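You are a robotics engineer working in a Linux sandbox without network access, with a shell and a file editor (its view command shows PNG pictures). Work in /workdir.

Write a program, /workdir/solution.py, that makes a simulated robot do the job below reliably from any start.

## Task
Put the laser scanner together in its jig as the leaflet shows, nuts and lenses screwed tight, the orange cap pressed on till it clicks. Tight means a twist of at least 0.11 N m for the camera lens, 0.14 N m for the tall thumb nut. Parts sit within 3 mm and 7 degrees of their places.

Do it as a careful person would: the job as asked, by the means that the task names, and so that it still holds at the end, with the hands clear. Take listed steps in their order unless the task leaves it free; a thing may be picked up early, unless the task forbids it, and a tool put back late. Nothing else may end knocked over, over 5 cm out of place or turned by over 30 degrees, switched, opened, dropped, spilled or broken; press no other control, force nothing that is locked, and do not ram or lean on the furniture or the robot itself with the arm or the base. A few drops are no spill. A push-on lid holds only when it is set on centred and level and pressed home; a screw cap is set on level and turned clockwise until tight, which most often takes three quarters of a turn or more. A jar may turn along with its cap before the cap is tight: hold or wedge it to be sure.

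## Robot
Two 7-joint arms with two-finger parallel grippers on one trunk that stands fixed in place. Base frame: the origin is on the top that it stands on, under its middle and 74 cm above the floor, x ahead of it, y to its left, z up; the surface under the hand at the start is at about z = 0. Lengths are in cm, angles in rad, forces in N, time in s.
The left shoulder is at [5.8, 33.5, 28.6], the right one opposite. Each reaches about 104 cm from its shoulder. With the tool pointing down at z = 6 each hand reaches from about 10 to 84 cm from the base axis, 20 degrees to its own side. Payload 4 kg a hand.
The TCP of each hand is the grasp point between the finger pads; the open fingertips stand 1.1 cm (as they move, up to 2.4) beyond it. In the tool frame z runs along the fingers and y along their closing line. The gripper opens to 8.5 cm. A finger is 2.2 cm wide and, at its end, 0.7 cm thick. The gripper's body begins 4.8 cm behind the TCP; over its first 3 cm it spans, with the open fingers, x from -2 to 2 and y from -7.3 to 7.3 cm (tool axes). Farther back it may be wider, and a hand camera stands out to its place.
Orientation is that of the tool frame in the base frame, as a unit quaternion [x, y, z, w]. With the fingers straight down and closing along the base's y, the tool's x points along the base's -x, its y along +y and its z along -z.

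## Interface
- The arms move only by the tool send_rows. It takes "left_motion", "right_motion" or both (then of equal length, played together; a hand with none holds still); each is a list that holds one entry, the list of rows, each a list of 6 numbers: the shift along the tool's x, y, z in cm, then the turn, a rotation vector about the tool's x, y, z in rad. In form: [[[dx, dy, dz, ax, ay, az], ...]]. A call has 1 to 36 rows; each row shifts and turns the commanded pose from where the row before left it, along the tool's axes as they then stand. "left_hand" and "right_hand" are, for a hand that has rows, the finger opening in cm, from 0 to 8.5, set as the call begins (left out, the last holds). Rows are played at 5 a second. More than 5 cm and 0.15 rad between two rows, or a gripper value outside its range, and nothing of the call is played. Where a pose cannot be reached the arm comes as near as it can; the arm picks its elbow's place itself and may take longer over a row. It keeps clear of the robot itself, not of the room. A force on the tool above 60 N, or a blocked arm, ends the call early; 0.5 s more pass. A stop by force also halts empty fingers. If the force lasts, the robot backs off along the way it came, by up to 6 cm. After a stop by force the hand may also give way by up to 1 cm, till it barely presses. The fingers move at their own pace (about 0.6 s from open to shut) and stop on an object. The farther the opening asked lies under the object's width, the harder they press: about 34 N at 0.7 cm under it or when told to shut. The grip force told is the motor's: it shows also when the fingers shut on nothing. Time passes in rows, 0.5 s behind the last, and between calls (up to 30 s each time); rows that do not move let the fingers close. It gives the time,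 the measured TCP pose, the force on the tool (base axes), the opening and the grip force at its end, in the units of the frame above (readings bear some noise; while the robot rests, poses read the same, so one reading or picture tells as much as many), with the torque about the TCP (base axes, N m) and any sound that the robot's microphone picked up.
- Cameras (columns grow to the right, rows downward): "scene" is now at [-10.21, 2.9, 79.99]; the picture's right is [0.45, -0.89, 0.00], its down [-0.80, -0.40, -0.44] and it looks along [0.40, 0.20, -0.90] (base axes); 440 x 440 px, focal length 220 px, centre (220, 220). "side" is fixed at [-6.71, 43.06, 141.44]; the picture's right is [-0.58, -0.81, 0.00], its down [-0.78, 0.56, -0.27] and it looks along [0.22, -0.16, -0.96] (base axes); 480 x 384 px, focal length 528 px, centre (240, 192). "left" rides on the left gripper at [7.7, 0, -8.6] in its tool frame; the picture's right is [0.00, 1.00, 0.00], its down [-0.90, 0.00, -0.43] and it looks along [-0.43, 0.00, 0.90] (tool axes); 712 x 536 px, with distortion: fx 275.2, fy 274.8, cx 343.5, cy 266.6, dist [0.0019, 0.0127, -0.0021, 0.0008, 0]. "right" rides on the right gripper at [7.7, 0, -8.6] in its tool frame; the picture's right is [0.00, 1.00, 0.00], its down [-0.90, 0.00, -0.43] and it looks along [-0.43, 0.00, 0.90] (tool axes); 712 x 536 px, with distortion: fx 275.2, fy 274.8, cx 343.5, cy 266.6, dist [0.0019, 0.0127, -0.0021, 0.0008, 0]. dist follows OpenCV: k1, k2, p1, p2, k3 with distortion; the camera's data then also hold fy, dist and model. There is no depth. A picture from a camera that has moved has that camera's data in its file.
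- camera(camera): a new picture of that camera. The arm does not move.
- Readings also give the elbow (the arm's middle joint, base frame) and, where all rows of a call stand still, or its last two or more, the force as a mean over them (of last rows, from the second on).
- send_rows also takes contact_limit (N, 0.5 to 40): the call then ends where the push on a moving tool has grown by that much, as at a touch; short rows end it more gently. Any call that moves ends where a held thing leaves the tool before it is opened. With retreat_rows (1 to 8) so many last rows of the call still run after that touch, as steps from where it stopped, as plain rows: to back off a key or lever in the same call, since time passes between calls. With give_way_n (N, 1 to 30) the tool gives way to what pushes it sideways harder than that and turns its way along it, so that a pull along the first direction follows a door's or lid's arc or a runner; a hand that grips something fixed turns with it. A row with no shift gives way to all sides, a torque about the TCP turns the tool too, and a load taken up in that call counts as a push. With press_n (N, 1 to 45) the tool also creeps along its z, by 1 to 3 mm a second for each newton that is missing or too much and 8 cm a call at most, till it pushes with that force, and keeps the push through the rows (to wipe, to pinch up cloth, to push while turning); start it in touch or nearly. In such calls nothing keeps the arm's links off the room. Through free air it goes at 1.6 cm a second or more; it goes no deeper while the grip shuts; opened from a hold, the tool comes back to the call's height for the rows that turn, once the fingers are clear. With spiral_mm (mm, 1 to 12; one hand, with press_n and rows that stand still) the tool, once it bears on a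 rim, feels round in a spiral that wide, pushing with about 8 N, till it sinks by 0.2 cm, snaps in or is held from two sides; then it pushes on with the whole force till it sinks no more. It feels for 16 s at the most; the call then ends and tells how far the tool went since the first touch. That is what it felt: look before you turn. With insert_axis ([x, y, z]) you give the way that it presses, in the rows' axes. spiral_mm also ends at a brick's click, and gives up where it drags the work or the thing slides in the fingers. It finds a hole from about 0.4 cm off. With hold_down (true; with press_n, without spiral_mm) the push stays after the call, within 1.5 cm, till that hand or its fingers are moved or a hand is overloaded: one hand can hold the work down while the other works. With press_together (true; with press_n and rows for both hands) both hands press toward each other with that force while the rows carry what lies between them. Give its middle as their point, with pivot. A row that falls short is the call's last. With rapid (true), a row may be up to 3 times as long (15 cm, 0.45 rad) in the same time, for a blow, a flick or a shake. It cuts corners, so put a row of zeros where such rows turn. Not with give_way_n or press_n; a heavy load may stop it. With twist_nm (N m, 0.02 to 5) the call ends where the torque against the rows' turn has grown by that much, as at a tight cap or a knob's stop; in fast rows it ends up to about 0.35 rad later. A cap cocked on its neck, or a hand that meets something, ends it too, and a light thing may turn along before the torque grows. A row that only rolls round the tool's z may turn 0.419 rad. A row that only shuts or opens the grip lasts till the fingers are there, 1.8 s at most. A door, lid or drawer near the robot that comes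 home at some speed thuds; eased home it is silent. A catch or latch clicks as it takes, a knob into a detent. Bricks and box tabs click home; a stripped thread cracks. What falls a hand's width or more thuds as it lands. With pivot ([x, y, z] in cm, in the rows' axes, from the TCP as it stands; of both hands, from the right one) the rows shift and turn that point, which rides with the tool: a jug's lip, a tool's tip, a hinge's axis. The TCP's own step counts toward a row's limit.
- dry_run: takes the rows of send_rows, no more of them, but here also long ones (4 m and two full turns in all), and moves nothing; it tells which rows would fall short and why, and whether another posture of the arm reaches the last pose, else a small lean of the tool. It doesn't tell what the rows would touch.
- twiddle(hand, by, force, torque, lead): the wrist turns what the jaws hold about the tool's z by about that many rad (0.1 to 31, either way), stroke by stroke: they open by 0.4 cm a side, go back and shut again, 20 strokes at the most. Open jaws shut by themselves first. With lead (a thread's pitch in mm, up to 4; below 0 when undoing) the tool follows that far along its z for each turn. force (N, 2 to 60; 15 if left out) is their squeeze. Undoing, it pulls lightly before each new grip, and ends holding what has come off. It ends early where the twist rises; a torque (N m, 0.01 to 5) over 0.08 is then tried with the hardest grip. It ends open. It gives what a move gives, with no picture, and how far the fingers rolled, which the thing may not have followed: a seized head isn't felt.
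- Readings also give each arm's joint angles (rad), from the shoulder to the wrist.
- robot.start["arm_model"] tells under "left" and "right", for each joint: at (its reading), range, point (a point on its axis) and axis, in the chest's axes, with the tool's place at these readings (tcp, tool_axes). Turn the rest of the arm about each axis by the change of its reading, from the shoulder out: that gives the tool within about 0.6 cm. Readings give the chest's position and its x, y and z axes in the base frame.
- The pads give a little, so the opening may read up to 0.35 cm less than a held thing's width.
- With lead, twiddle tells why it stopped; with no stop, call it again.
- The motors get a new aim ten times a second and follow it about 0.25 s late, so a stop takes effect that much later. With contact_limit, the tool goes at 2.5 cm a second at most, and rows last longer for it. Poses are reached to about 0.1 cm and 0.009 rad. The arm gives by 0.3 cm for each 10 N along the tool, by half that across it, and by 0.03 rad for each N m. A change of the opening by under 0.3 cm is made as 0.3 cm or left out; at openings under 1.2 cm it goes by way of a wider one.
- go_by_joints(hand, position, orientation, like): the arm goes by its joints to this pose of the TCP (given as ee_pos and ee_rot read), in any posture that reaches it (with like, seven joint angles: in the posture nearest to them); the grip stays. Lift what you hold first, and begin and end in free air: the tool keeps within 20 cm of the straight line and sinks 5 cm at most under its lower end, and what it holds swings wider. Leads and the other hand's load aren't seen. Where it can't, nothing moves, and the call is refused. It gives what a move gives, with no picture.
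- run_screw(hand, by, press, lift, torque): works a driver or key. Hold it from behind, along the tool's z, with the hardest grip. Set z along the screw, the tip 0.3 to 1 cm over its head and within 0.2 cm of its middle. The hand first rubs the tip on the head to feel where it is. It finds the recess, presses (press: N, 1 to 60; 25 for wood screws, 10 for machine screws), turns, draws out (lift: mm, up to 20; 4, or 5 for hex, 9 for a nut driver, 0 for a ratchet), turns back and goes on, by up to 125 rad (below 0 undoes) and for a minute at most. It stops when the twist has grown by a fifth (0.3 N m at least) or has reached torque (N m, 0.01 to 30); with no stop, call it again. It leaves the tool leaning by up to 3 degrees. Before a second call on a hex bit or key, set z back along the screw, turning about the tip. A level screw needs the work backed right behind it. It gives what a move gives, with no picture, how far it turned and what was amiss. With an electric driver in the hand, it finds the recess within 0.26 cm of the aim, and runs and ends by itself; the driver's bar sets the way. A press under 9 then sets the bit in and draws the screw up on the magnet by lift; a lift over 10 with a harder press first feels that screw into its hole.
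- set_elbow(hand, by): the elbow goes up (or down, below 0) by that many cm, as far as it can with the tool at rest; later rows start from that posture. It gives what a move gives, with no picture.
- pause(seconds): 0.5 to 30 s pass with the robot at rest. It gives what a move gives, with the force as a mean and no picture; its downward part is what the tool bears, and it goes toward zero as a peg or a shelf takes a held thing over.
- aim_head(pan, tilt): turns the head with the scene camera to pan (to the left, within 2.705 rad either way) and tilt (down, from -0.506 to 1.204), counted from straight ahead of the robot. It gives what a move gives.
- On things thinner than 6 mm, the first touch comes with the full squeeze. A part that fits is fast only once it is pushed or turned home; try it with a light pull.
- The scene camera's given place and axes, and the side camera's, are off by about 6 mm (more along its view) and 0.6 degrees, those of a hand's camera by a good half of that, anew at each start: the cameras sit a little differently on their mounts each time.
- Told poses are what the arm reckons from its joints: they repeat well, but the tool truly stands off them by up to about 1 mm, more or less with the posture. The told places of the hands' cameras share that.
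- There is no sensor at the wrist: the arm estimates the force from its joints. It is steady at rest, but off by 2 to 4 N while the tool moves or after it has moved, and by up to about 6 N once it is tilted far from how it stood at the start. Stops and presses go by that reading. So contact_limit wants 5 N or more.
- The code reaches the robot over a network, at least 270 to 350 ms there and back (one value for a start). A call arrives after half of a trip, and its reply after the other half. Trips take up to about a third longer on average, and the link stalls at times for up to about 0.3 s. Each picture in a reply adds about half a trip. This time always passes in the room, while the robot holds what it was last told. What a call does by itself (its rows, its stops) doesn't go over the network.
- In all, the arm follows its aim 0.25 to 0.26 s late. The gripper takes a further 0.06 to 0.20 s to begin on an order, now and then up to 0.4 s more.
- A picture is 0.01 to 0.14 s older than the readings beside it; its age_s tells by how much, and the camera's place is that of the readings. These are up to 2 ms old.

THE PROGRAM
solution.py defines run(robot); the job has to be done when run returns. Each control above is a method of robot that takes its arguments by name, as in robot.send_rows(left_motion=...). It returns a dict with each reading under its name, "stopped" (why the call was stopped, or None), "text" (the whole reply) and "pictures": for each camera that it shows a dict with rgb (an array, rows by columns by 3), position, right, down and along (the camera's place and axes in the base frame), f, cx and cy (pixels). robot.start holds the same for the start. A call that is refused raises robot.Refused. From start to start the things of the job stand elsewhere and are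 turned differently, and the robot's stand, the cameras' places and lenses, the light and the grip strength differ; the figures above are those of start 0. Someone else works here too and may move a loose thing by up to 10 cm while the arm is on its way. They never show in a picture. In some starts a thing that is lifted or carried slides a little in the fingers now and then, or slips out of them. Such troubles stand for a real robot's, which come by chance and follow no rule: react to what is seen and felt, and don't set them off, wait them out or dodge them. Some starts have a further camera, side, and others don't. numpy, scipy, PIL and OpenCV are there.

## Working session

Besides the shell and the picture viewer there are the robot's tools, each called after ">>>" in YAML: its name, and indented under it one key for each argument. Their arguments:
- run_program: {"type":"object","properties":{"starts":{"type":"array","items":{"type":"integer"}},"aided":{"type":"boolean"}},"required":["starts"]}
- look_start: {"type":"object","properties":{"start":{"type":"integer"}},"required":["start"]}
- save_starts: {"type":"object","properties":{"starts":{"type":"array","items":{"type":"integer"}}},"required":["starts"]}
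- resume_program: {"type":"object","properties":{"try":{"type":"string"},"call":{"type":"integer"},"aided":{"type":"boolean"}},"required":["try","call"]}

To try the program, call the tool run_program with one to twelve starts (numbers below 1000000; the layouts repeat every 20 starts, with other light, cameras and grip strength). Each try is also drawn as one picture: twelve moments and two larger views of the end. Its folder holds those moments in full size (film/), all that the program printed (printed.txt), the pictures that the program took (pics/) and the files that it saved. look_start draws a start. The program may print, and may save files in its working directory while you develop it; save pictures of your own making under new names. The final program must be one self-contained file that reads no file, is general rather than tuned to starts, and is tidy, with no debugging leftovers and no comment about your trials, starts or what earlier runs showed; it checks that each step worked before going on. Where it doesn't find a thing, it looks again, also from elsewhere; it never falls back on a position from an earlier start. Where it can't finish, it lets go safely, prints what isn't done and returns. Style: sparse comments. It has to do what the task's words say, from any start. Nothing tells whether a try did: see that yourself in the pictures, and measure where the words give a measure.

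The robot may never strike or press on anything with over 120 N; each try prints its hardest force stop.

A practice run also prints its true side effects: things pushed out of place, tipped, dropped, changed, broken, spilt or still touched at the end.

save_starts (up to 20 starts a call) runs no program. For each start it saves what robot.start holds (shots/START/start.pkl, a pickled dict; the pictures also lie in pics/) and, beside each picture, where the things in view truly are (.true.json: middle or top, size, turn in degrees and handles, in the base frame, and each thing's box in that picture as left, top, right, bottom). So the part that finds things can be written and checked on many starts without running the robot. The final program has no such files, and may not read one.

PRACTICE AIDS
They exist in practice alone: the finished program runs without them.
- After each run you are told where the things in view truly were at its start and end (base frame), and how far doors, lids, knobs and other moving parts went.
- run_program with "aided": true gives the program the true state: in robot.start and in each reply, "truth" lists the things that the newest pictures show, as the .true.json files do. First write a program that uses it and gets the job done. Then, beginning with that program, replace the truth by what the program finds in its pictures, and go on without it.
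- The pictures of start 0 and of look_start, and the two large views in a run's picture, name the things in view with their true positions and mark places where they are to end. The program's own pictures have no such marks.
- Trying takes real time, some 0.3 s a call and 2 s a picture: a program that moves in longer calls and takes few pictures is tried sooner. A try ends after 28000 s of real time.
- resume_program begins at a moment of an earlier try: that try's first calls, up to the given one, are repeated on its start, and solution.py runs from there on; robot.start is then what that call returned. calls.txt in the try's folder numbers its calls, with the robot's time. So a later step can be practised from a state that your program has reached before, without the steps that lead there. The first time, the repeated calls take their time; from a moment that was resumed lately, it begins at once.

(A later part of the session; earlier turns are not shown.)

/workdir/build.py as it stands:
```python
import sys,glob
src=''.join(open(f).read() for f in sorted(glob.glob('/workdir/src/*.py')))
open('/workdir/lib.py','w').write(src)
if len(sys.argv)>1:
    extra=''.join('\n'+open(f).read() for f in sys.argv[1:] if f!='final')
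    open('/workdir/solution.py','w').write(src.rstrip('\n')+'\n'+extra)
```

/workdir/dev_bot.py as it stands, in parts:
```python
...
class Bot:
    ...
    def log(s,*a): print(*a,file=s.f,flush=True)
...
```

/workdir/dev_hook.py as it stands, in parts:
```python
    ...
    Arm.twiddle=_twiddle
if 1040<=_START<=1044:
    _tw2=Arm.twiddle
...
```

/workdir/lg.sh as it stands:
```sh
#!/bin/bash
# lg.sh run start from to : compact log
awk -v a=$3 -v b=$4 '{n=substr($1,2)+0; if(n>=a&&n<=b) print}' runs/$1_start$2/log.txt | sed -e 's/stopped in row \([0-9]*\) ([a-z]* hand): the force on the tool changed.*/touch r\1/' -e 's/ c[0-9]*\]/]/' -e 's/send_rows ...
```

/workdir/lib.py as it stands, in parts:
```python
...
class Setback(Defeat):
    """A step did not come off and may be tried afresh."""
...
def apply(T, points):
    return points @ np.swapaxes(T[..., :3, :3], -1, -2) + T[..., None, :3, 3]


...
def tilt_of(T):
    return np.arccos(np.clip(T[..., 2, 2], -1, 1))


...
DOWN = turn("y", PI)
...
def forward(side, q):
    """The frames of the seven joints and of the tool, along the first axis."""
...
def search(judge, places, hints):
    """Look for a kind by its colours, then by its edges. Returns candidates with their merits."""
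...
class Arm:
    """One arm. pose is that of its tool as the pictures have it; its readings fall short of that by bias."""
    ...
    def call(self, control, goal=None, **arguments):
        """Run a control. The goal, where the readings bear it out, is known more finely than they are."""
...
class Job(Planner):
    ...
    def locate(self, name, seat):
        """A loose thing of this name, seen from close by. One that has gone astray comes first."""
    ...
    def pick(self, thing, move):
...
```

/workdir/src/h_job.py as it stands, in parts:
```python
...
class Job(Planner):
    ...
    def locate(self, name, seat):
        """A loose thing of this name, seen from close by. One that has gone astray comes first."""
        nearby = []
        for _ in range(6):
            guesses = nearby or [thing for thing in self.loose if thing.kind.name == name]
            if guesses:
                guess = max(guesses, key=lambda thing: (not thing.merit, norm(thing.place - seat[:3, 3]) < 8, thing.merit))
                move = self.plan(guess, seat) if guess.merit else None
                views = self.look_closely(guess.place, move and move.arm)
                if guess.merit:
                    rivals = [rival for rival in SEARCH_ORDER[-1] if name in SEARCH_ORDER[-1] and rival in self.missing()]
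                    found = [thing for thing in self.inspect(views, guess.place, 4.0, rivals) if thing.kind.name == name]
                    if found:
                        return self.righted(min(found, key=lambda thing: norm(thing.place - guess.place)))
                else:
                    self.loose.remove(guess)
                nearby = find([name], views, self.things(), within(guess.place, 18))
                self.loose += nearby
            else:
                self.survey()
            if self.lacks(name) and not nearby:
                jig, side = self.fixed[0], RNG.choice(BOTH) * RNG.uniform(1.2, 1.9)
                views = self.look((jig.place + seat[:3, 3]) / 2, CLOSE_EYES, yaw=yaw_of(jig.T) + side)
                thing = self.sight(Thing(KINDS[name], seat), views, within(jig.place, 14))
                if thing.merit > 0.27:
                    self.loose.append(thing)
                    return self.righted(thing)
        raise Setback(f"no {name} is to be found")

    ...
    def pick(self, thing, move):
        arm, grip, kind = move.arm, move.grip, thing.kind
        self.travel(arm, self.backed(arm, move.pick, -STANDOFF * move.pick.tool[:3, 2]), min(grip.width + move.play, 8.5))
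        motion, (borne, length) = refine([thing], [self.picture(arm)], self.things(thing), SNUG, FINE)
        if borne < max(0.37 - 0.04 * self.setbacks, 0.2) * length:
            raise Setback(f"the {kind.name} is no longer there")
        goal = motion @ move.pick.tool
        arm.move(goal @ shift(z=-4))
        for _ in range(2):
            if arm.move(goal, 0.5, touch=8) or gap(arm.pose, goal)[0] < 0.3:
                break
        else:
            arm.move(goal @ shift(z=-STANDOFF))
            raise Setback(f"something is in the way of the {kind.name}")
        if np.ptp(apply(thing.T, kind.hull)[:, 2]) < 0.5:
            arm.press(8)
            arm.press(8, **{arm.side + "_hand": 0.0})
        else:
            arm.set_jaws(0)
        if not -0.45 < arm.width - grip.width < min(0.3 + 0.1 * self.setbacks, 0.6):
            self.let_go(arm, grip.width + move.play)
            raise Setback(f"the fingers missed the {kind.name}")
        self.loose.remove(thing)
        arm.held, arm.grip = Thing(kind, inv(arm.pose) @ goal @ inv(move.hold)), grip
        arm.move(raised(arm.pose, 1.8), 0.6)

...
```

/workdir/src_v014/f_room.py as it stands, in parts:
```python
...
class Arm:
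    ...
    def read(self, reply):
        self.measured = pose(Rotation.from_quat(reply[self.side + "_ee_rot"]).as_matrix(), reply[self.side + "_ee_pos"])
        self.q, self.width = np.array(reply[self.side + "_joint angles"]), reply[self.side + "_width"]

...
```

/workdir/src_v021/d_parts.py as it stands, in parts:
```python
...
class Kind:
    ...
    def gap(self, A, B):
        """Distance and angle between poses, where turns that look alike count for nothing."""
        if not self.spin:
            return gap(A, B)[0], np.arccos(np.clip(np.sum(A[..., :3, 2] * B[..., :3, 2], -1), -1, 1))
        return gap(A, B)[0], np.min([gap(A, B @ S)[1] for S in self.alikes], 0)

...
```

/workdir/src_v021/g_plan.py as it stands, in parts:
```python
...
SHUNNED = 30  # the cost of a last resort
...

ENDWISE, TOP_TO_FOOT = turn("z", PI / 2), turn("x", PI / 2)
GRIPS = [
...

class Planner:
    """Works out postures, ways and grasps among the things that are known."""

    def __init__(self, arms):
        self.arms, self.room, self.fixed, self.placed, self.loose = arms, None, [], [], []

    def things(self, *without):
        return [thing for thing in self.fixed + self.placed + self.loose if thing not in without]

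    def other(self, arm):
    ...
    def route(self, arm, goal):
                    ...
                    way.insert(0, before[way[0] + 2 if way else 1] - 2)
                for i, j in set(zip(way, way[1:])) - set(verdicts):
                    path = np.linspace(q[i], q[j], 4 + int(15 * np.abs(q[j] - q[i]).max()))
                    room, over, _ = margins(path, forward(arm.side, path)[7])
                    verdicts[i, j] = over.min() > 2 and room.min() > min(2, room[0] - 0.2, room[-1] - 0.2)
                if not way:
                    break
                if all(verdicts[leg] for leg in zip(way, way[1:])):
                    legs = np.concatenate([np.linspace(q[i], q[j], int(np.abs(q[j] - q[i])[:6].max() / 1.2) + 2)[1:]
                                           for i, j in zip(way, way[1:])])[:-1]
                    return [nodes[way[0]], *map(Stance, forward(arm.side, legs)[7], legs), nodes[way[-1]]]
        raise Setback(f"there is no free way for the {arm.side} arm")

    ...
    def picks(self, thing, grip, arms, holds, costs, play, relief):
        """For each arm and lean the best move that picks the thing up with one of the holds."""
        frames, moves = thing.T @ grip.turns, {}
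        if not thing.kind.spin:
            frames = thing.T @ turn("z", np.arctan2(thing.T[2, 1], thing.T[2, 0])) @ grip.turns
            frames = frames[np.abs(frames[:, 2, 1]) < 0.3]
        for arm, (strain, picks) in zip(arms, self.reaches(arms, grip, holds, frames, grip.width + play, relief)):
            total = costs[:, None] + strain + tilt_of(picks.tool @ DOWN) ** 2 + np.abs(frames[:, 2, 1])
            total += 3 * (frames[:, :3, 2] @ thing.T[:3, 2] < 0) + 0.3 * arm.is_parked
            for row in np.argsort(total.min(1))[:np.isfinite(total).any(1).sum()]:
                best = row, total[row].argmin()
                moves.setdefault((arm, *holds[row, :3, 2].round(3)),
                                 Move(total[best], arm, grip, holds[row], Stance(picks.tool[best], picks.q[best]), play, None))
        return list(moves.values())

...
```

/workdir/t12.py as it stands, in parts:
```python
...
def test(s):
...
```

View /workdir/runs/022_start1041/film.png

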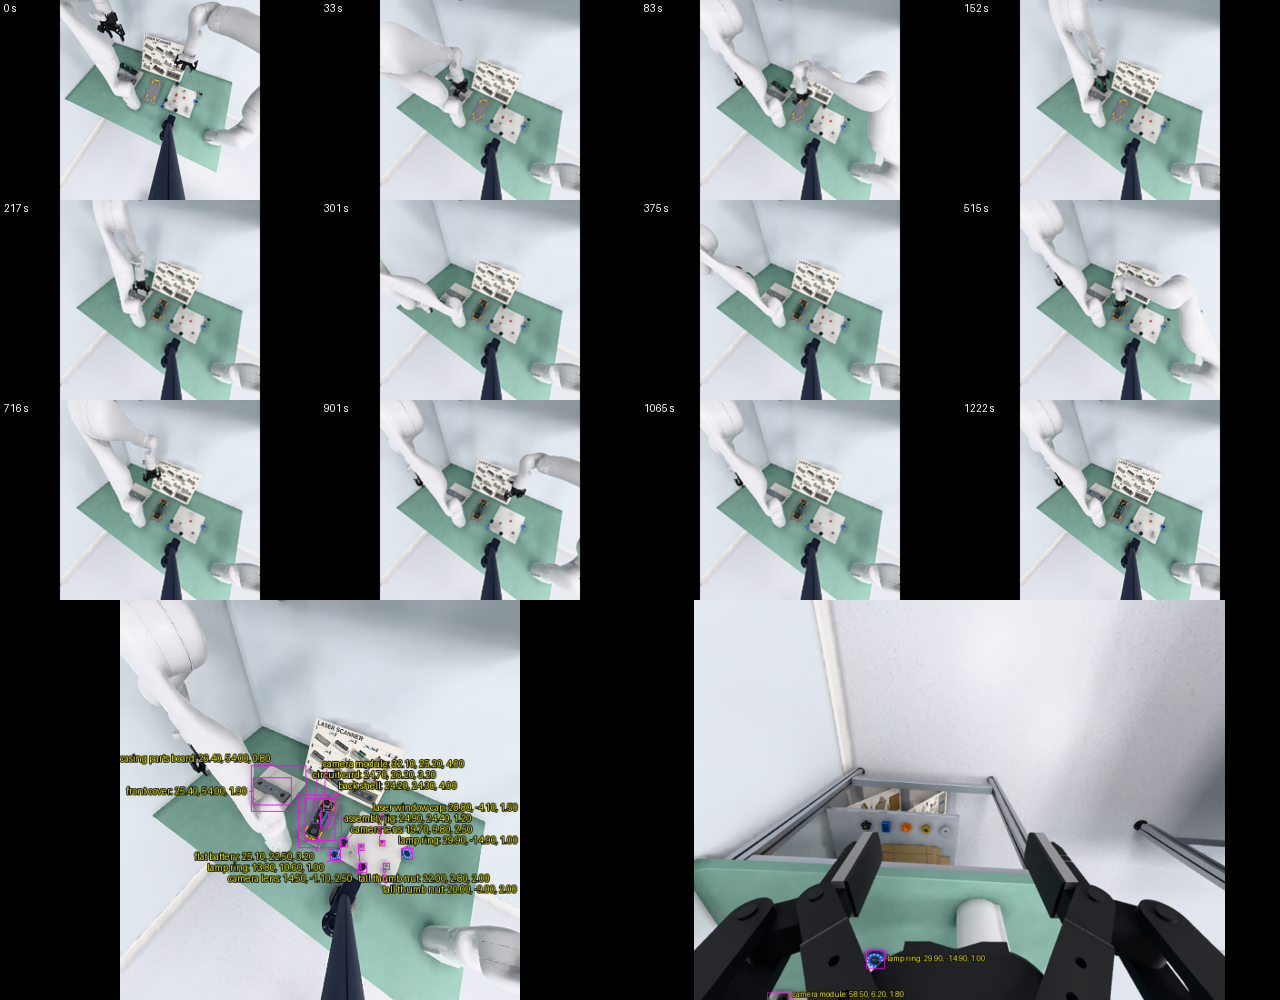

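```bash
cd /workdir; sed -n 548,562p runs/022_start1043/calls.txt | cut -c1-260; sed -n 243,247p runs/022_start1041/calls.txt | cut -c1-260; cat > t65.py <<'E'
import glob,re,numpy as np
R=[]
for f in glob.glob('runs/02[012]_start*/calls.txt'):
    L=open(f).read().split('\n')
    prev=None
    for l in L:
        if 'go_by_joints' not in l: prev=None; continue
        R.append(l); break
print(R[0])
E
python t65.py
```

```text
548 1622.0 s go_by_joints
549 1622.3 s camera
550 1625.4 s send_rows
551 1631.4 s go_by_joints
552 1631.7 s camera
553 1633.5 s send_rows
554 1635.9 s send_rows
555 1637.5 s send_rows
556 1639.1 s send_rows
557 1640.4 s send_rows
558 1642.4 s go_by_joints
559 1644.4 s go_by_joints
560 1646.4 s send_rows
561 1647.8 s send_rows
562 1652.9 s go_by_joints
243 571.5 s send_rows
244 573.1 s send_rows
245 574.1 s send_rows
246 576.4 s go_by_joints
247 578.4 s send_rows
5 9.0 s go_by_joints
```

```bash
cd /workdir; cat > dev_speed.py <<'E'

def run(robot):
    a=Arm(robot,'right'); t=robot.pause(seconds=0.5)['time_s']; t1=robot.pause(seconds=0.5)['time_s']; print('pause',t1-t); t=t1
    for j in (0,6):
      for d in (0.03,-0.03,0.06,-0.06,0.1,-0.1,0.15,-0.15,0.25,-0.25,-0.5,0.5):
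        q=a.q.copy(); q[j]-=d; T=forward('right',q)[7]
        r=a.call("go_by_joints",T,hand='right',position=T[:3,3].tolist(),orientation=Rotation.from_matrix(T[:3,:3]).as_quat().tolist(),like=q.tolist())
        print(j,d,round(r['time_s']-t,2),round(np.abs(a.q-q).max(),3),end=' | '); t=r['time_s']
      print()
E
python build.py dev_speed.py
```

```text
(no output)
```

>>> run_program:
  starts: [0]
  aided: true

```text
start 0: the program ran to its end; ended at 40 s after 26 calls; force stops 0; side effects: none; picture: runs/023_start0/film.png
truly, at the start (base frame, cm): assembly jig middle [33.2, 23.1, 1.2], turned -22.0 degrees; back shell middle [43.0, 59.4, 4.1], turned -81.0 degrees; flat battery middle [25.1, 64.9, 2.1], turned 103.0 degrees; circuit card middle [25.6, 50.8, 2.1], turned -81.0 degrees; front cover middle [33.6, 57.7, 1.9], turned -81.0 degrees; laser module middle [30.7, 12.5, 0.9], turned -2.0 degrees; camera module middle [47.2, 9.3, 2.9], turned -153.0 degrees; lamp ring middle [50.0, -9.9, 1.1], turned -108.0 degrees; camera module middle [31.9, -17.4, 1.5], turned -66.0 degrees; lamp ring middle [24.6, -15.0, 1.0], turned -168.0 degrees; camera lens middle [25.0, 9.1, 2.5], turned -143.0 degrees; tall thumb nut middle [17.7, -3.9, 1.2], turned -13.0 degrees; camera lens middle [40.0, 9.2, 2.5], turned 2.0 degrees; tall thumb nut middle [41.6, -1.2, 2.0], turned -176.0 degrees; laser window cap middle [32.6, -8.3, 1.5], turned -23.0 degrees; optics parts board middle [36.4, -2.0, 1.0], turned -90.0 degrees
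truly, at the end (base frame, cm): assembly jig middle [33.2, 23.1, 1.2], turned -22.0 degrees; back shell middle [43.0, 59.4, 4.1], turned -81.0 degrees; flat battery middle [25.1, 64.9, 2.1], turned 103.0 degrees; circuit card middle [25.6, 50.8, 2.1], turned -81.0 degrees; front cover middle [33.6, 57.7, 1.9], turned -81.0 degrees; laser module middle [30.7, 12.5, 0.9], turned -2.0 degrees; camera module middle [47.2, 9.3, 2.9], turned -153.0 degrees; lamp ring middle [50.0, -9.9, 1.1], turned -108.0 degrees; camera module middle [31.9, -17.4, 1.5], turned -66.0 degrees; lamp ring middle [24.6, -15.0, 1.0], turned -168.0 degrees; camera lens middle [25.0, 9.1, 2.5], turned -143.0 degrees; tall thumb nut middle [17.7, -3.9, 1.2], turned -13.0 degrees; camera lens middle [40.0, 9.2, 2.5], turned 2.0 degrees; tall thumb nut middle [41.6, -1.2, 2.0], turned -176.0 degrees; laser window cap middle [32.6, -8.3, 1.5], turned -23.0 degrees; optics parts board middle [36.4, -2.0, 1.0], turned -90.0 degrees
pause 1.4000000000000001
0 0.03 1.2 0.033 | 0 -0.03 1.1 0.014 | 0 0.06 1.3 0.018 | 0 -0.06 1.2 0.027 | 0 0.1 1.4 0.014 | 0 -0.1 1.4 0.032 | 0 0.15 1.4 0.045 | 0 -0.15 1.5 0.07 | 0 0.25 1.7 0.024 | 0 -0.25 1.8 0.042 | 0 -0.5 2.2 0.047 | 0 0.5 2.3 0.016 | 
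6 0.03 1.1 0.007 | 6 -0.03 1.2 0.007 | 6 0.06 1.2 0.026 | 6 -0.06 1.3 0.014 | 6 0.1 1.3 0.02 | 6 -0.1 1.4 0.014 | 6 0.15 1.5 0.028 | 6 -0.15 1.5 0.009 | 6 0.25 1.8 0.045 | 6 -0.25 1.8 0.061 | 6 -0.5 2.4 0.066 | 6 0.5 2.6 0.016 |
```

```bash
cd /workdir; cat > t66.py <<'E'
import glob,re,numpy as np
S=[];H=[]
for f in sorted(glob.glob('runs/02[0-2]_start*/log.txt')+glob.glob('runs/01[78]_start*/log.txt')):
    L=open(f).read().split('\n'); t0=None
    for l in L:
        m=re.search(r' t(\d+) ',l)
        if not m: continue
        t=int(m[1])
        if re.search(r"hand': 0.0",l) and ' w 0.0' not in l: t0=t
        elif t0 and 'SETBACK Slip' in l:
            if '_drop' not in l: S.append(t-t0)
            t0=None
        elif t0 and 'lower stopped' in l: H.append(t-t0); t0=None
print(sorted(S)); print(len(H),np.percentile(H,[10,50,90]))
E
python t66.py; sed -n 1,200p src/b_arm.py | grep -n "^def " 
```

```text
[1, 2, 2, 2, 2, 2, 2, 3, 3, 3, 3, 3, 3, 3, 4, 4, 4, 4, 4, 4, 4, 5, 5, 5, 5, 5, 5, 5, 6, 6, 6, 8, 8, 9, 11, 13, 15, 15, 15]
829 [12. 16. 23.]
14:def shoulder(side):
18:def forward(side, q):
28:def inverse(side, T, swivel):
49:def slack(q):
55:def follow(side, q, path):
69:def limbs(side, q):
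```

```bash
cd /workdir; grep -l "is to be found" runs/*/log.txt | tr '\n' ' '; echo; ./lg.sh 022 122 100 290 150 | grep -v "contact_limit: 20\|right_hand: 8.5\|left_hand: 8.5\|=== att\|\] pick\|find .*pics 9" | awk '!/0\.[0-9]+ (ring|cap|lens|nut|camera|laser) /' | cut -c1-150
```

```text
runs/013_start17/log.txt runs/013_start18/log.txt runs/013_start5/log.txt runs/015_start15/log.txt runs/017_start101/log.txt runs/017_start113/log.txt runs/021_start122/log.txt runs/022_start1041/log.txt runs/022_start1043/log.txt 
[100 t261] . pause right {seconds: 1} p [21.34 42.25 8.52] F [-2.4 1.3 -1.5] w 1.27 g 0.1 
[100 t261] !!! SETBACK Slip the card slipped out @ [assemble, advance, carry, insert, hover, travel, fly, _swing, _drop]
[108 t275] find [card] pics [29, 30, 31]
[108 t275] 0.51 card [20.72 41.08 1.63] tilt 109 | true tilt 67 err [-0.68 0.08 0.23] dyaw 0.3
[108 t275] plan left w2.5 play 1.4 cost 9.7 lean 19 hold [0.28 -0. 2.42] table [32.47 70.75 2.58] lean 0
[117 t296] find [card] pics [32, 33, 34]
[117 t296] 0.54 card [20.61 41.06 1.55] tilt 105 | true tilt 67 err [-0.79 0.06 0.15] dyaw 0.1
[117 t296] plan left w7.6 play 1.4 cost 7.6 lean 45 hold [0.19 0. 1.7 ] table [34.92 72.05 1.94] lean 60
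[119 t300] fit pick 0.29 pics [35] moved [0.02 0.06 0.02] 1.3deg card [20.63 41.12 1.57] tilt 105 | true tilt 67 err [-0.77 0.12 0.17] dyaw -0.9
[119 t300] !!! SETBACK Setback the card is no longer there @ [assemble, advance, carry, pick]
[119 t300] plan left w7.6 play 1.4 cost 7.6 lean 45 hold [0.19 0. 1.7 ] table [28.92 74.76 1.94] lean 60
[126 t315] find [card] pics [36, 37, 38]
[126 t315] 0.55 card [20.57 41.08 1.62] tilt 107 | true tilt 67 err [-0.83 0.08 0.22] dyaw 0.2
[126 t315] plan left w2.5 play 1.4 cost 9.5 lean 17 hold [-0.28 -0. 2.42] table [25.22 70.61 2.58] lean 0
[127 t319] . left {left_hand: 3.9} p [24.67 37.31 16.19] F [-2.7 0.8 -0.9] w 3.92 g 0.1 
[129 t330] fit pick 0.55 pics [39] moved [0.01 0.03 0.03] 0.3deg card [20.58 41.11 1.66] tilt 107 | true tilt 67 err [-0.82 0.11 0.26] dyaw 0.3
[131 t334] . left {contact_limit: 8} p [21.34 41.38 3.98] F [-0.6 -1.5 -0.9] w 3.92 g 0.0 
[132 t336] . left {left_hand: 0.0} p [21.43 41.37 4.13] F [-0.8 -0.7 3.6] w 0.0 g 14.8 
[133 t338] . left {left_hand: 3.9} p [21.43 41.36 4.14] F [-1.6 -0.8 -1.8] w 3.89 g 0.1 
[134 t340] !!! SETBACK Setback the fingers missed the card @ [assemble, advance, carry, pick]
[134 t340] survey
[156 t400] 1.18 cover [29.06 50.81 1.86] tilt 0 | true tilt 0 err [-0.04 -0.09 -0.04] dyaw 0.2
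[156 t400] 0.76 battery [16.18 48.86 0.44] tilt 87 | true tilt 90 err [-0.02 -0.24 -0.06] dyaw -0.5
[156 t400] 0.60 card [21.63 40.98 1.24] tilt 67 | true tilt 70 err [-0.07 -0.02 -0.06] dyaw 0.4
[156 t400] plan left w7.6 play 1.4 cost 11.7 lean 23 hold [0.47 0. 1.46] table [30.65 67.63 1.62] lean 0
[164 t435] find [card] pics [49, 50, 51]
[164 t435] 0.71 card [21.61 40.99 1.27] tilt 68 | true tilt 70 err [-0.09 -0.01 -0.03] dyaw 0.5
[164 t435] plan left w7.6 play 1.4 cost 11.3 lean 22 hold [0.47 0. 1.46] table [33.91 67.11 1.62] lean 0
[166 t439] fit pick 0.85 pics [52] moved [-0.02 0.04 -0.06] 2.0deg card [21.59 41.03 1.31] tilt 70 | true tilt 70 err [-0.11 0.03 0.01] dyaw 0.4
[168 t444] . left {contact_limit: 8} p [21.79 41.04 2.83] F [-0.2 -1.4 -1.4] w 8.52 g 0.0 
[169 t445] . left {left_hand: 0.0} p [21.77 41.04 2.85] F [0.1 -1.1 -1. ] w 7.6 g 25.0 
[170 t447] set_down
[172 t450] . go_by_joints left {} p [32.38 53.53 8.26] F [-0.4 -1.7 -0.8] w 0.0 g 14.7 STOP stopped (left hand): the held thing left the tool; the com
[172 t450] !!! SETBACK Slip the card slipped out @ [assemble, advance, carry, set_down, travel, fly, _swing, swing, call]
[179 t465] find [card] pics [53, 54, 55]
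[179 t465] 0.78 card [36.75 55.1 1.44] tilt 117 | true tilt 117 err [-0.05 0. -0.06] dyaw -0.5
[179 t465] plan None
[185 t482] find [card] pics [56, 57, 58]
[185 t482] 0.72 card [36.72 55.12 1.4 ] tilt 119 | true tilt 117 err [-0.08 0.02 -0.1 ] dyaw -0.3
[185 t482] plan None
[185 t482] clearing cover left w5.8 play 0.8 cost 1.4 lean 7 hold [0. -0. 1.45] table [32.43 69. 2.54] lean 8
[186 t485] . left {left_hand: 6.6} p [40.84 53.49 9.9 ] F [-1.4 -0.7 0.1] w 6.6 g 0.0 
[188 t491] fit pick 0.80 pics [59] moved [-0.02 0.02 0.02] 0.1deg cover [29.05 50.83 1.88] tilt 0 | true tilt 0 err [-0.05 -0.07 -0.02] dyaw 0.2
[190 t495] . left {contact_limit: 8} p [29.13 51.08 3.3 ] F [-0.3 -0.9 -1.3] w 6.6 g 0.1 
[191 t497] . left {left_hand: 0.0} p [29.14 51.07 3.31] F [0.1 -0.9 -0.6] w 5.8 g 24.5 
[192 t499] set_down
[194 t501] . go_by_joints left {} p [29.12 51.03 6.65] F [-0.5 -1.4 -0.9] w 0.53 g 0.1 STOP stopped (left hand): the held thing left the tool; the com
[194 t501] !!! SETBACK Slip the cover slipped out @ [assemble, advance, carry, set_down, travel, fly, _swing, swing, call]
[194 t501] plan None
[201 t516] find [card] pics [60, 61, 62]
[201 t516] find [card] pics [60, 61, 62]
[207 t531] align dz 0.04 moved [-0.02 -0.03] jig [27.99 23.43 1.21] tilt 0 | true tilt 0 err [-0.11 -0.07 0.01] dyaw -0.4
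[207 t531] fit sight 0.00 pics [63, 64, 65] moved [-0.06 -0.21 -0.21] 0.6deg card [27.99 21.37 2.89] tilt 1 | true tilt 117 err [-8.81 -33.73 1.39] dy
[207 t531] fit sight 0.00 pics [63, 64, 65] moved [-0.05 -0.02 -0.19] 1.5deg card [28. 21.56 3.26] tilt 1 | true tilt 117 err [-8.8 -33.54 1.76] dyaw 
[207 t531] fit sight 0.00 pics [63, 64, 65] moved [0.01 0.05 0.05] 1.9deg card [28.07 21.63 3.85] tilt 2 | true tilt 117 err [-8.73 -33.47 2.35] dyaw 
[207 t531] find [card] pics [63, 64, 65]
[207 t531] 0.20 card [27.86 22.36 2.55] tilt 111 | true tilt 117 err [-8.94 -32.74 1.05] dyaw -48.1
[207 t531] fit sight 0.00 pics [63, 64, 65] moved [0. -0. -0.] 0.2deg card [27.86 22.36 2.55] tilt 112 | true tilt 117 err [-8.94 -32.74 1.05] dyaw -4
[207 t531] sight 0.00 card [27.99 21.37 2.89] tilt 1 | true tilt 117 err [-8.81 -33.73 1.39] dyaw -48.3
[207 t531] survey
[228 t589] 1.10 cover [29.06 50.85 1.86] tilt 0 | true tilt 0 err [-0.14 -0.05 -0.04] dyaw 0.0
[228 t589] 0.81 battery [16.22 49.03 0.52] tilt 86 | true tilt 90 err [0.02 -0.07 0.02] dyaw -1.4
[228 t589] 0.64 card [36.75 55.1 1.41] tilt 117 | true tilt 117 err [-0.05 -0. -0.09] dyaw -0.4
[228 t589] plan None
[236 t624] find [card] pics [75, 76, 77]
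[236 t624] 0.73 card [36.72 55.11 1.39] tilt 119 | true tilt 117 err [-0.08 0.01 -0.11] dyaw -0.3
[236 t624] plan None
[236 t624] clearing cover left w5.8 play 0.8 cost 1.4 lean 8 hold [0. -0. 1.45] table [33.1 72.32 2.54] lean 8
[237 t627] . left {left_hand: 6.6} p [40.77 53.47 9.84] F [-1.4 -0.9 -0.3] w 6.6 g 0.1 
[239 t632] fit pick 0.80 pics [78] moved [0. 0.01 0.02] 0.1deg cover [29.07 50.86 1.88] tilt 0 | true tilt 0 err [-0.13 -0.04 -0.02] dyaw 0.0
[241 t637] . left {contact_limit: 8} p [29.13 51.07 3.27] F [-0.5 -1.3 1.1] w 6.6 g 0.1 
[242 t639] . left {left_hand: 0.0} p [29.14 51.07 3.3 ] F [-0.6 -1.3 0.5] w 5.8 g 25.0 
[243 t640] set_down
[246 t648] . left {contact_limit: 10} p [33.17 72.38 3.93] F [-1.3 -1.9 -0.7] w 5.8 g 25.4 
[247 t651] . left {contact_limit: 5} p [33.15 72.4 2.52] F [-1.1 -0.4 -0.9] w 5.8 g 25.3 STOP touch r13
[247 t651] lower stopped 0.00 above
[248 t652] . left {left_hand: 7.199999999999999} p [33.15 72.4 2.52] F [-0.9 -1. -0.5] w 7.25 g 0.1 
[249 t654] plan left w7.6 play 1.4 cost 11.4 lean 29 hold [-0.19 0. 1.46] table [42. 65.12 1.62] lean 0
[256 t670] find [card] pics [79, 80, 81]
[256 t670] 0.77 card [36.73 55.1 1.44] tilt 120 | true tilt 117 err [-0.07 -0.1 -0.06] dyaw -0.3
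[256 t670] plan left w7.6 play 1.4 cost 10.0 lean 30 hold [-0.19 0. 1.46] table [22.85 11.12 1.62] lean 0
[258 t675] fit pick 0.73 pics [82] moved [0.07 -0.03 -0.04] 1.6deg card [36.8 55.07 1.45] tilt 119 | true tilt 117 err [0. -0.13 -0.05] dyaw -1.2
[260 t680] . left {contact_limit: 8} p [36.18 55.63 2.65] F [0. 0.1 0.8] w 8.52 g 0.0 
[261 t682] . left {left_hand: 0.0} p [36.18 55.66 2.69] F [0.6 -0.4 0.8] w 7.6 g 25.2 
[262 t683] set_down
[267 t698] . left {contact_limit: 10} p [22.86 11.25 3.09] F [-0.1 -0.5 1. ] w 7.6 g 24.9 
[268 t701] . left {contact_limit: 5} p [22.95 11.12 1.65] F [-1. -1.1 0.1] w 7.6 g 24.1 STOP touch r13
[268 t701] lower stopped 0.05 above
[270 t704] plan left w7.6 play 1.4 cost 14.0 lean 52 hold [-0.38 0. 2.31] seat
[277 t714] find [card] pics [83, 84, 85]
[277 t714] 0.73 card [22.83 11.25 0.15] tilt 90 | true tilt 90 err [-0.07 -0.05 -0.05] dyaw 0.0
[277 t714] plan left w7.6 play 1.4 cost 14.0 lean 52 hold [-0.38 0. 2.31] seat
[280 t727] fit pick 0.87 pics [86] moved [-0.02 0.05 -0.05] 1.7deg card [22.81 11.29 0.11] tilt 88 | true tilt 90 err [-0.09 -0.01 -0.09] dyaw 0.0
[282 t731] . left {contact_limit: 8} p [22.97 9.76 1.94] F [-0.6 -1.8 -2.6] w 8.52 g 0.1 
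[283 t734] . left {press_n: 8, insert_axis: [-0.7752809113020481, 0.0033742053985694894, 0.6316075706549076]} p [23.02 9.75 1.55] F [-0.6 -1.7 6.5] w 
[284 t740] . left {press_n: 8, insert_axis: [-0.7762782436961098, 0.0013392861604764605, 0.6303890026615813], left_hand: 0.0} p [23.04 9.64 2.39] F [0
[287 t746] !!! SETBACK Setback the fingers missed the card @ [assemble, advance, carry, pick]
[290 t756] END placed 1 rss 347
```

```bash
cd /workdir; cat > t67.py <<'E'
import glob,re,numpy as np
for f in sorted(glob.glob('runs/02[0-2]_start*/log.txt')+glob.glob('runs/01[78]_start*/log.txt')):
    L=open(f).read().split('\n'); out=[]
    for i,l in enumerate(L):
        m=re.search(r'fit pick.* card \[([^\]]+)\] tilt (\d+)',l)
        if not m or int(m[2])<8: continue
        pl=[x for x in L[:i] if ' plan ' in x and 'None' not in x][-1]
        pm=re.search(r'w([\d.]+) .*lean (\d+) hold.*\] (seat|table.*lean (\d+))',pl)
        res='?'
        for x in L[i:]:
            if 'SETBACK' in x: res=x.split('SETBACK')[1].split('@')[0].split(' ',2)[2].replace('the ',''); break
            if 'verdict' in x: res='in' if 'True' in x else 'NOT IN'; break
            if '=== attempt' in x: res='down'; break
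            if 'CHAOS' in x: res='chaos'; break
        out.append(f"t{m[2]} w{pm[1]} L{pm[2]}>{pm[4] or 'seat'}:{res.strip()}")
    if out: print(f[5:-8].replace('_start',' '),' | '.join(out))
E
python t67.py
```

```text
017 100 t91 w7.6 L38>52:fingers missed card | t90 w7.6 L38>52:down
017 101 t93 w2.5 L8>0:fingers missed card | t92 w2.5 L7>0:down | t89 w7.6 L37>52:down
017 103 t119 w7.6 L31>0:down | t89 w7.6 L30>60:fingers missed card | t90 w7.6 L37>52:card slipped out | t88 w7.6 L0>0:down | t89 w7.6 L53>seat:card slipped out | t90 w7.6 L38>52:down
017 104 t21 w0.3 L21>seat:in
017 113 t90 w2.5 L0>0:down | t88 w7.6 L53>seat:fingers missed card | t89 w7.6 L30>60:down
018 211 t89 w7.6 L0>0:down | t90 w7.6 L30>60:down
018 212 t17 w7.6 L13>seat:in
018 217 t90 w7.6 L30>60:card slipped out | t90 w7.6 L0>0:down | t89 w7.6 L45>45:down
021 122 t89 w7.6 L37>52:down
021 126 t9 w0.3 L9>seat:in
021 129 t138 w7.6 L1>45:down | t89 w7.6 L45>seat:in
021 130 t93 w7.6 L38>52:down
021 132 t92 w7.6 L6>8:down | t90 w7.6 L38>52:down
021 134 t89 w7.6 L52>seat:fingers missed card | t91 w7.6 L38>52:card slipped out | t90 w2.5 L15>15:fingers missed card | t90 w2.5 L30>30:down | t89 w7.6 L53>seat:fingers missed card | t89 w7.6 L45>seat:in
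022 122 t105 w7.6 L45>60:card is no longer there | t107 w2.5 L17>0:fingers missed card | t70 w7.6 L22>0:card slipped out | t119 w7.6 L30>0:down | t88 w7.6 L52>seat:fingers missed card
```

```bash
cd /workdir; grep -n "class Thing" -A14 src/d_parts.py; python - <<'E'
p='src/g_plan.py'; s=open(p).read()
old='''                    legs = np.concatenate([np.linspace(q[i], q[j], int(np.abs(q[j] - q[i])[:6].max() / 1.2) + 2)[1:]
                                           for i, j in zip(way, way[1:])])[:-1]
'''
new='''                    legs = np.concatenate([stages(nodes[i], nodes[j], arm.held) for i, j in zip(way, way[1:])])[:-1]
'''
assert old in s; s=s.replace(old,new)
s=s.replace('''class Planner:
''','''def stages(start, end, laden):
    """The postures by which to go from one stance to another. A load goes in short stages, which keeps it slow."""
    count = max(np.abs(end.q - start.q)[:6].max() / 1.2, gap(start.tool, end.tool)[0] / 5 if laden else 0)
    return np.linspace(start.q, end.q, int(count) + 2)[1:]


class Planner:
''')
old='''            total = costs[:, None] + strain + tilt_of(picks.tool @ DOWN) ** 2 + np.abs(frames[:, 2, 1])
'''
new='''            lean = tilt_of(picks.tool @ DOWN)
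            total = costs[:, None] + strain + lean ** 2 + np.abs(frames[:, 2, 1]) + SHUNNED * (lean > 0.83) * lies_thin(thing)
'''
assert old in s; s=s.replace(old,new)
s=s.replace('''ENDWISE, TOP_TO_FOOT =''','''def lies_thin(thing):
    return np.ptp(apply(thing.T, thing.kind.hull)[:, 2]) < 0.5


ENDWISE, TOP_TO_FOOT =''')
open(p,'w').write(s)
p='src/h_job.py'; s=open(p).read()
s=s.replace('if np.ptp(apply(thing.T, kind.hull)[:, 2]) < 0.5:','if lies_thin(thing):')
s=s.replace('raise Setback(f"no {name} is to be found")','raise (Setback if self.setbacks < 2 else Defeat)(f"no {name} is to be found")')
open(p,'w').write(s)
E
python build.py dev_hook.py; bash par.sh mock.py >/dev/null; grep -h "end t\|Setback\|Not done\|Error" o1.txt o2.txt | tr '\n' ';'; cat t60.py | head -70
```

```text
127:class Thing:
128-    def __init__(self, kind, T, merit=1.0):
129-        self.kind, self.T, self.merit = kind, T, merit
130-
131-    @property
132-    def place(self):
133-        return self.T[:3, 3]
134-
135-
136-class Relief:
137-    """The heights of things over the table."""
138-    CELL, CORNER, SIZE = 0.2, np.array([-15.0, -90.0]), (520, 1000)
139-
140-    def __init__(self, things):
141-        self.heights = np.zeros(self.SIZE, np.float32)
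  end t2009 calls 488 pics 118 cpu 12;  end t1967 calls 452 pics 110 cpu 10;  end t2033 calls 491 pics 118 cpu 12;  end t1962 calls 465 pics 110 cpu 9;  end t2068 calls 514 pics 122 cpu 13;  end t1913 calls 448 pics 110 cpu 11;  end t2084 calls 521 pics 118 cpu 13;  end t1876 calls 425 pics 106 cpu 10;  end t2011 calls 485 pics 118 cpu 11;  end t2073 calls 504 pics 122 cpu 12;  end t2269 calls 574 pics 130 cpu 17;  end t2094 calls 514 pics 118 cpu 12;  end t2223 calls 561 pics 126 cpu 14;  end t1975 calls 471 pics 114 cpu 13;  end t2068 calls 508 pics 122 cpu 12;  end t2012 calls 488 pics 118 cpu 13;  end t2033 calls 499 pics 122 cpu 13;  end t1954 calls 463 pics 114 cpu 11;  end t1865 calls 429 pics 106 cpu 9;  end t1895 calls 438 pics 110 cpu 9;from mock import *
import io, contextlib as cl
def scatter(j,rng,old,seat):
    kind=old.kind; relief=Relief(j.things(old)); drop=rng.random()<0.5
    for _ in range(3000):
        if drop:
            u=rng.uniform(0,1)**2; p=old.place*(1-u)+seat[:3,3]*u+rng.normal(0,3,3)
            face=FACES[0] if kind.name in('shell','cover','ring') else FACES[2] if kind.name in('card','battery','laser') else FACES[rng.choice([0,2,2,2,1])]
            T=flat(p[0],p[1],0,rng.uniform(-PI,PI))@face
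        else:
            a=rng.uniform(0,2*PI); d=rng.uniform(3,10); T=shift(d*np.cos(a),d*np.sin(a))@kind.levelled(old.T[None])[0]; p=T[:3,3]
        T=relief.rested(kind,T[None],0.2)[0]
        hs=relief.over(apply(T,kind.hull)*[1,1,0],0.2)
        if np.ptp(hs)<0.05 and hs.min()>-1.0 and min(norm((p-shoulder(h))[:2]) for h in SIDES)>10 and j.room.distance(apply(T,kind.hull)).min()>0 and p[0]>3:
            old.T=T; return
class Fuzz(Dry):
    def recover(s,e):
        print('   SETBACK',e,[f.name for f in traceback.extract_tb(e.__traceback__)][2:]); s.n+=1
        keep=list(s.loose)
        with cl.redirect_stdout(io.StringIO()): Job.recover(s,e)
        s.loose=keep
        if s.setbacks>=8: raise Defeat('CAP '+str(e))
    def carry(s,step):
        k=len(s.placed)
        if k not in s.done:
            s.done.add(k)
            for t in s.loose:
                if t.kind.name==step.name and s.rng.random()<0.6: scatter(s,s.rng,t,s.seat(step)); print('   scattered',step.name,t.place,f'{np.degrees(tilt_of(t.T)):.0f}')
        super().carry(step)
lib.find=lambda *a,**k:[]
for seed in eval(sys.argv[1]):
    k=seed%20; out=io.StringIO(); bad=False
    with cl.redirect_stdout(out):
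        rb=Mock(k); j=Fuzz(rb); j.t0=time.process_time(); j.room=room_of(k); j.rng=np.random.default_rng(seed); j.done=set(); j.n=0
        for a in j.arms: a.parking=j.parking(a)
        try:
            for arm in j.arms: j.park(arm)
            for name,T,m in pickle.load(open(f'/workdir/cache/found{k}.pkl','rb')):
                if name in('card',) and T[2,2]<-0.9: T=T@FACES[1]
                (j.loose if KINDS[name].leans else j.fixed).append(Thing(KINDS[name],T,m))
            j.assemble()
        except Defeat as e: print('  FAILED',e); bad=True
        except Exception: print(traceback.format_exc()); bad=True
    txt=out.getvalue(); open(f'/workdir/cache/fuzz{seed}.txt','w').write(txt)
    print(seed,'FAILED' if bad else 'ok','setbacks',j.n,'limit',txt.count('LIMIT'),'noview',txt.count('NO VIEW'),f'cpu {time.process_time()-j.t0:.0f}',flush=True)
```

```bash
cd /workdir; sed -i 's/if 1040<=_START<=1044:/if _START==1041:/' dev_hook.py; python build.py dev_hook.py; grep -h "twiddle.*'by': -" runs/022_start104[0234]/log.txt | sed -e "s/'//g" -e 's/  */ /g' -e 's/{by.*} p//' | cut -c1-170; grep -h twiddle runs/022_start1012/log.txt | sed -e "s/'//g" -e 's/  */ /g' -e 's/{by.*torque:/tq/' -e 's/, lead.*g 0\..//' | cut -c1-170 | head -16
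```

```text
[492 t1450 c97] . twiddle right  [36.04 21.91 9.1 ] F [0.5 3.1 0.6] w 3.28 g 0.1 fingers rolled: -13.003 | strokes: 5
[494 t1524 c97] . twiddle right  [36.07 21.98 9.22] F [1.6 1.9 0.7] w 3.28 g 0.2 fingers rolled: -13.003 | strokes: 5
[496 t1598 c97] . twiddle right  [36.09 22.02 9.53] F [1.3 3.6 0.4] w 3.28 g 0.1 fingers rolled: -12.741 | strokes: 5
[498 t1635 c97] . twiddle right  [36.02 21.88 9.98] F [-0.5 2.8 -0.7] w 2.13 g 24.7 STOP it has come off its thread and is still held fingers rolled: -6.283 | strokes: 3 
[358 t1036 c83] . twiddle right  [24.95 23.3 9.02] F [-2.1 -1. -1.3] w 3.36 g 0.0 fingers rolled: -13.003 | strokes: 5
[360 t1110 c83] . twiddle right  [24.96 23.29 9.21] F [-0.1 0.3 -0.2] w 3.28 g 0.0 fingers rolled: -13.003 | strokes: 5
[362 t1182 c83] . twiddle right  [25.03 23.25 9.91] F [-2.4 0.5 -0.9] w 2.12 g 22.8 STOP it has come off its thread and is still held fingers rolled: -12.566 | strokes: 5
[501 t1426 c92] . twiddle right  [32.02 -0.67 10.75] F [ 1. -0.7 -1.1] w 2.75 g 30.7 STOP it has come off its thread and is still held fingers rolled: -5.411 | strokes: 2
[300 t661 c80] . twiddle left  [30.91 17.95 10.09] F [ 0.4 -1. -0.6] w 2.11 g 35.1 STOP it has come off its thread and is still held fingers rolled: -5.411 | strokes: 2 |
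[425 t960 c93] . twiddle left tq 0.26 fingers rolled: 3.002 | strokes: 2
[427 t1021 c93] . twiddle left tq 0.26 fingers rolled: 13.003 | strokes: 6
[429 t1080 c93] . twiddle left tq 0.26 fingers rolled: 13.003 | strokes: 6
[431 t1143 c93] . twiddle left tq 0.26 fingers rolled: 13.003 | strokes: 6
[433 t1216 c93] . twiddle left tq 0.26 fingers rolled: 13.003 | strokes: 5
[435 t1283 c94] . twiddle left tq 0.21697635888600272 STOP the twist at the wrist rose to the torque asked for fingers rolled: 5.725 | strokes: 7 | stopped: the twist at 
[437 t1321 c94] . twiddle left tq 0.19464885888600272 STOP the twist at the wrist rose to the torque asked for fingers rolled: 4.433 | strokes: 5 | stopped: the twist at 
[463 t1384 c96] . twiddle right tq 0.26 fingers rolled: 3.002 | strokes: 2
[465 t1443 c96] . twiddle right tq 0.26 fingers rolled: 13.003 | strokes: 5
[467 t1511 c96] . twiddle right tq 0.26 fingers rolled: 13.003 | strokes: 6
[469 t1555 c96] . twiddle right tq 0.26 STOP it turns too hard, or the strokes slip, at about 0.24 N m fingers rolled: 8.378 | strokes: 5 | stopped: it turns too hard, or
[471 t1631 c96] . twiddle right tq 0.26 fingers rolled: 11.764 | strokes: 6
[473 t1697 c96] . twiddle right tq 0.23984595888600274 STOP the twist at the wrist rose to the torque asked for fingers rolled: 6.388 | strokes: 7 | stopped: the twist at
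[594 t1929 c107] . twiddle left tq 0.24 fingers rolled: 3.002 | strokes: 2
[596 t1988 c107] . twiddle left tq 0.24 fingers rolled: 13.003 | strokes: 5
[598 t2015 c107] . twiddle left tq 0.24 STOP the twist at the wrist rose to the torque asked for fingers rolled: 2.548 | strokes: 3 | stopped: the twist at the wrist rose
```

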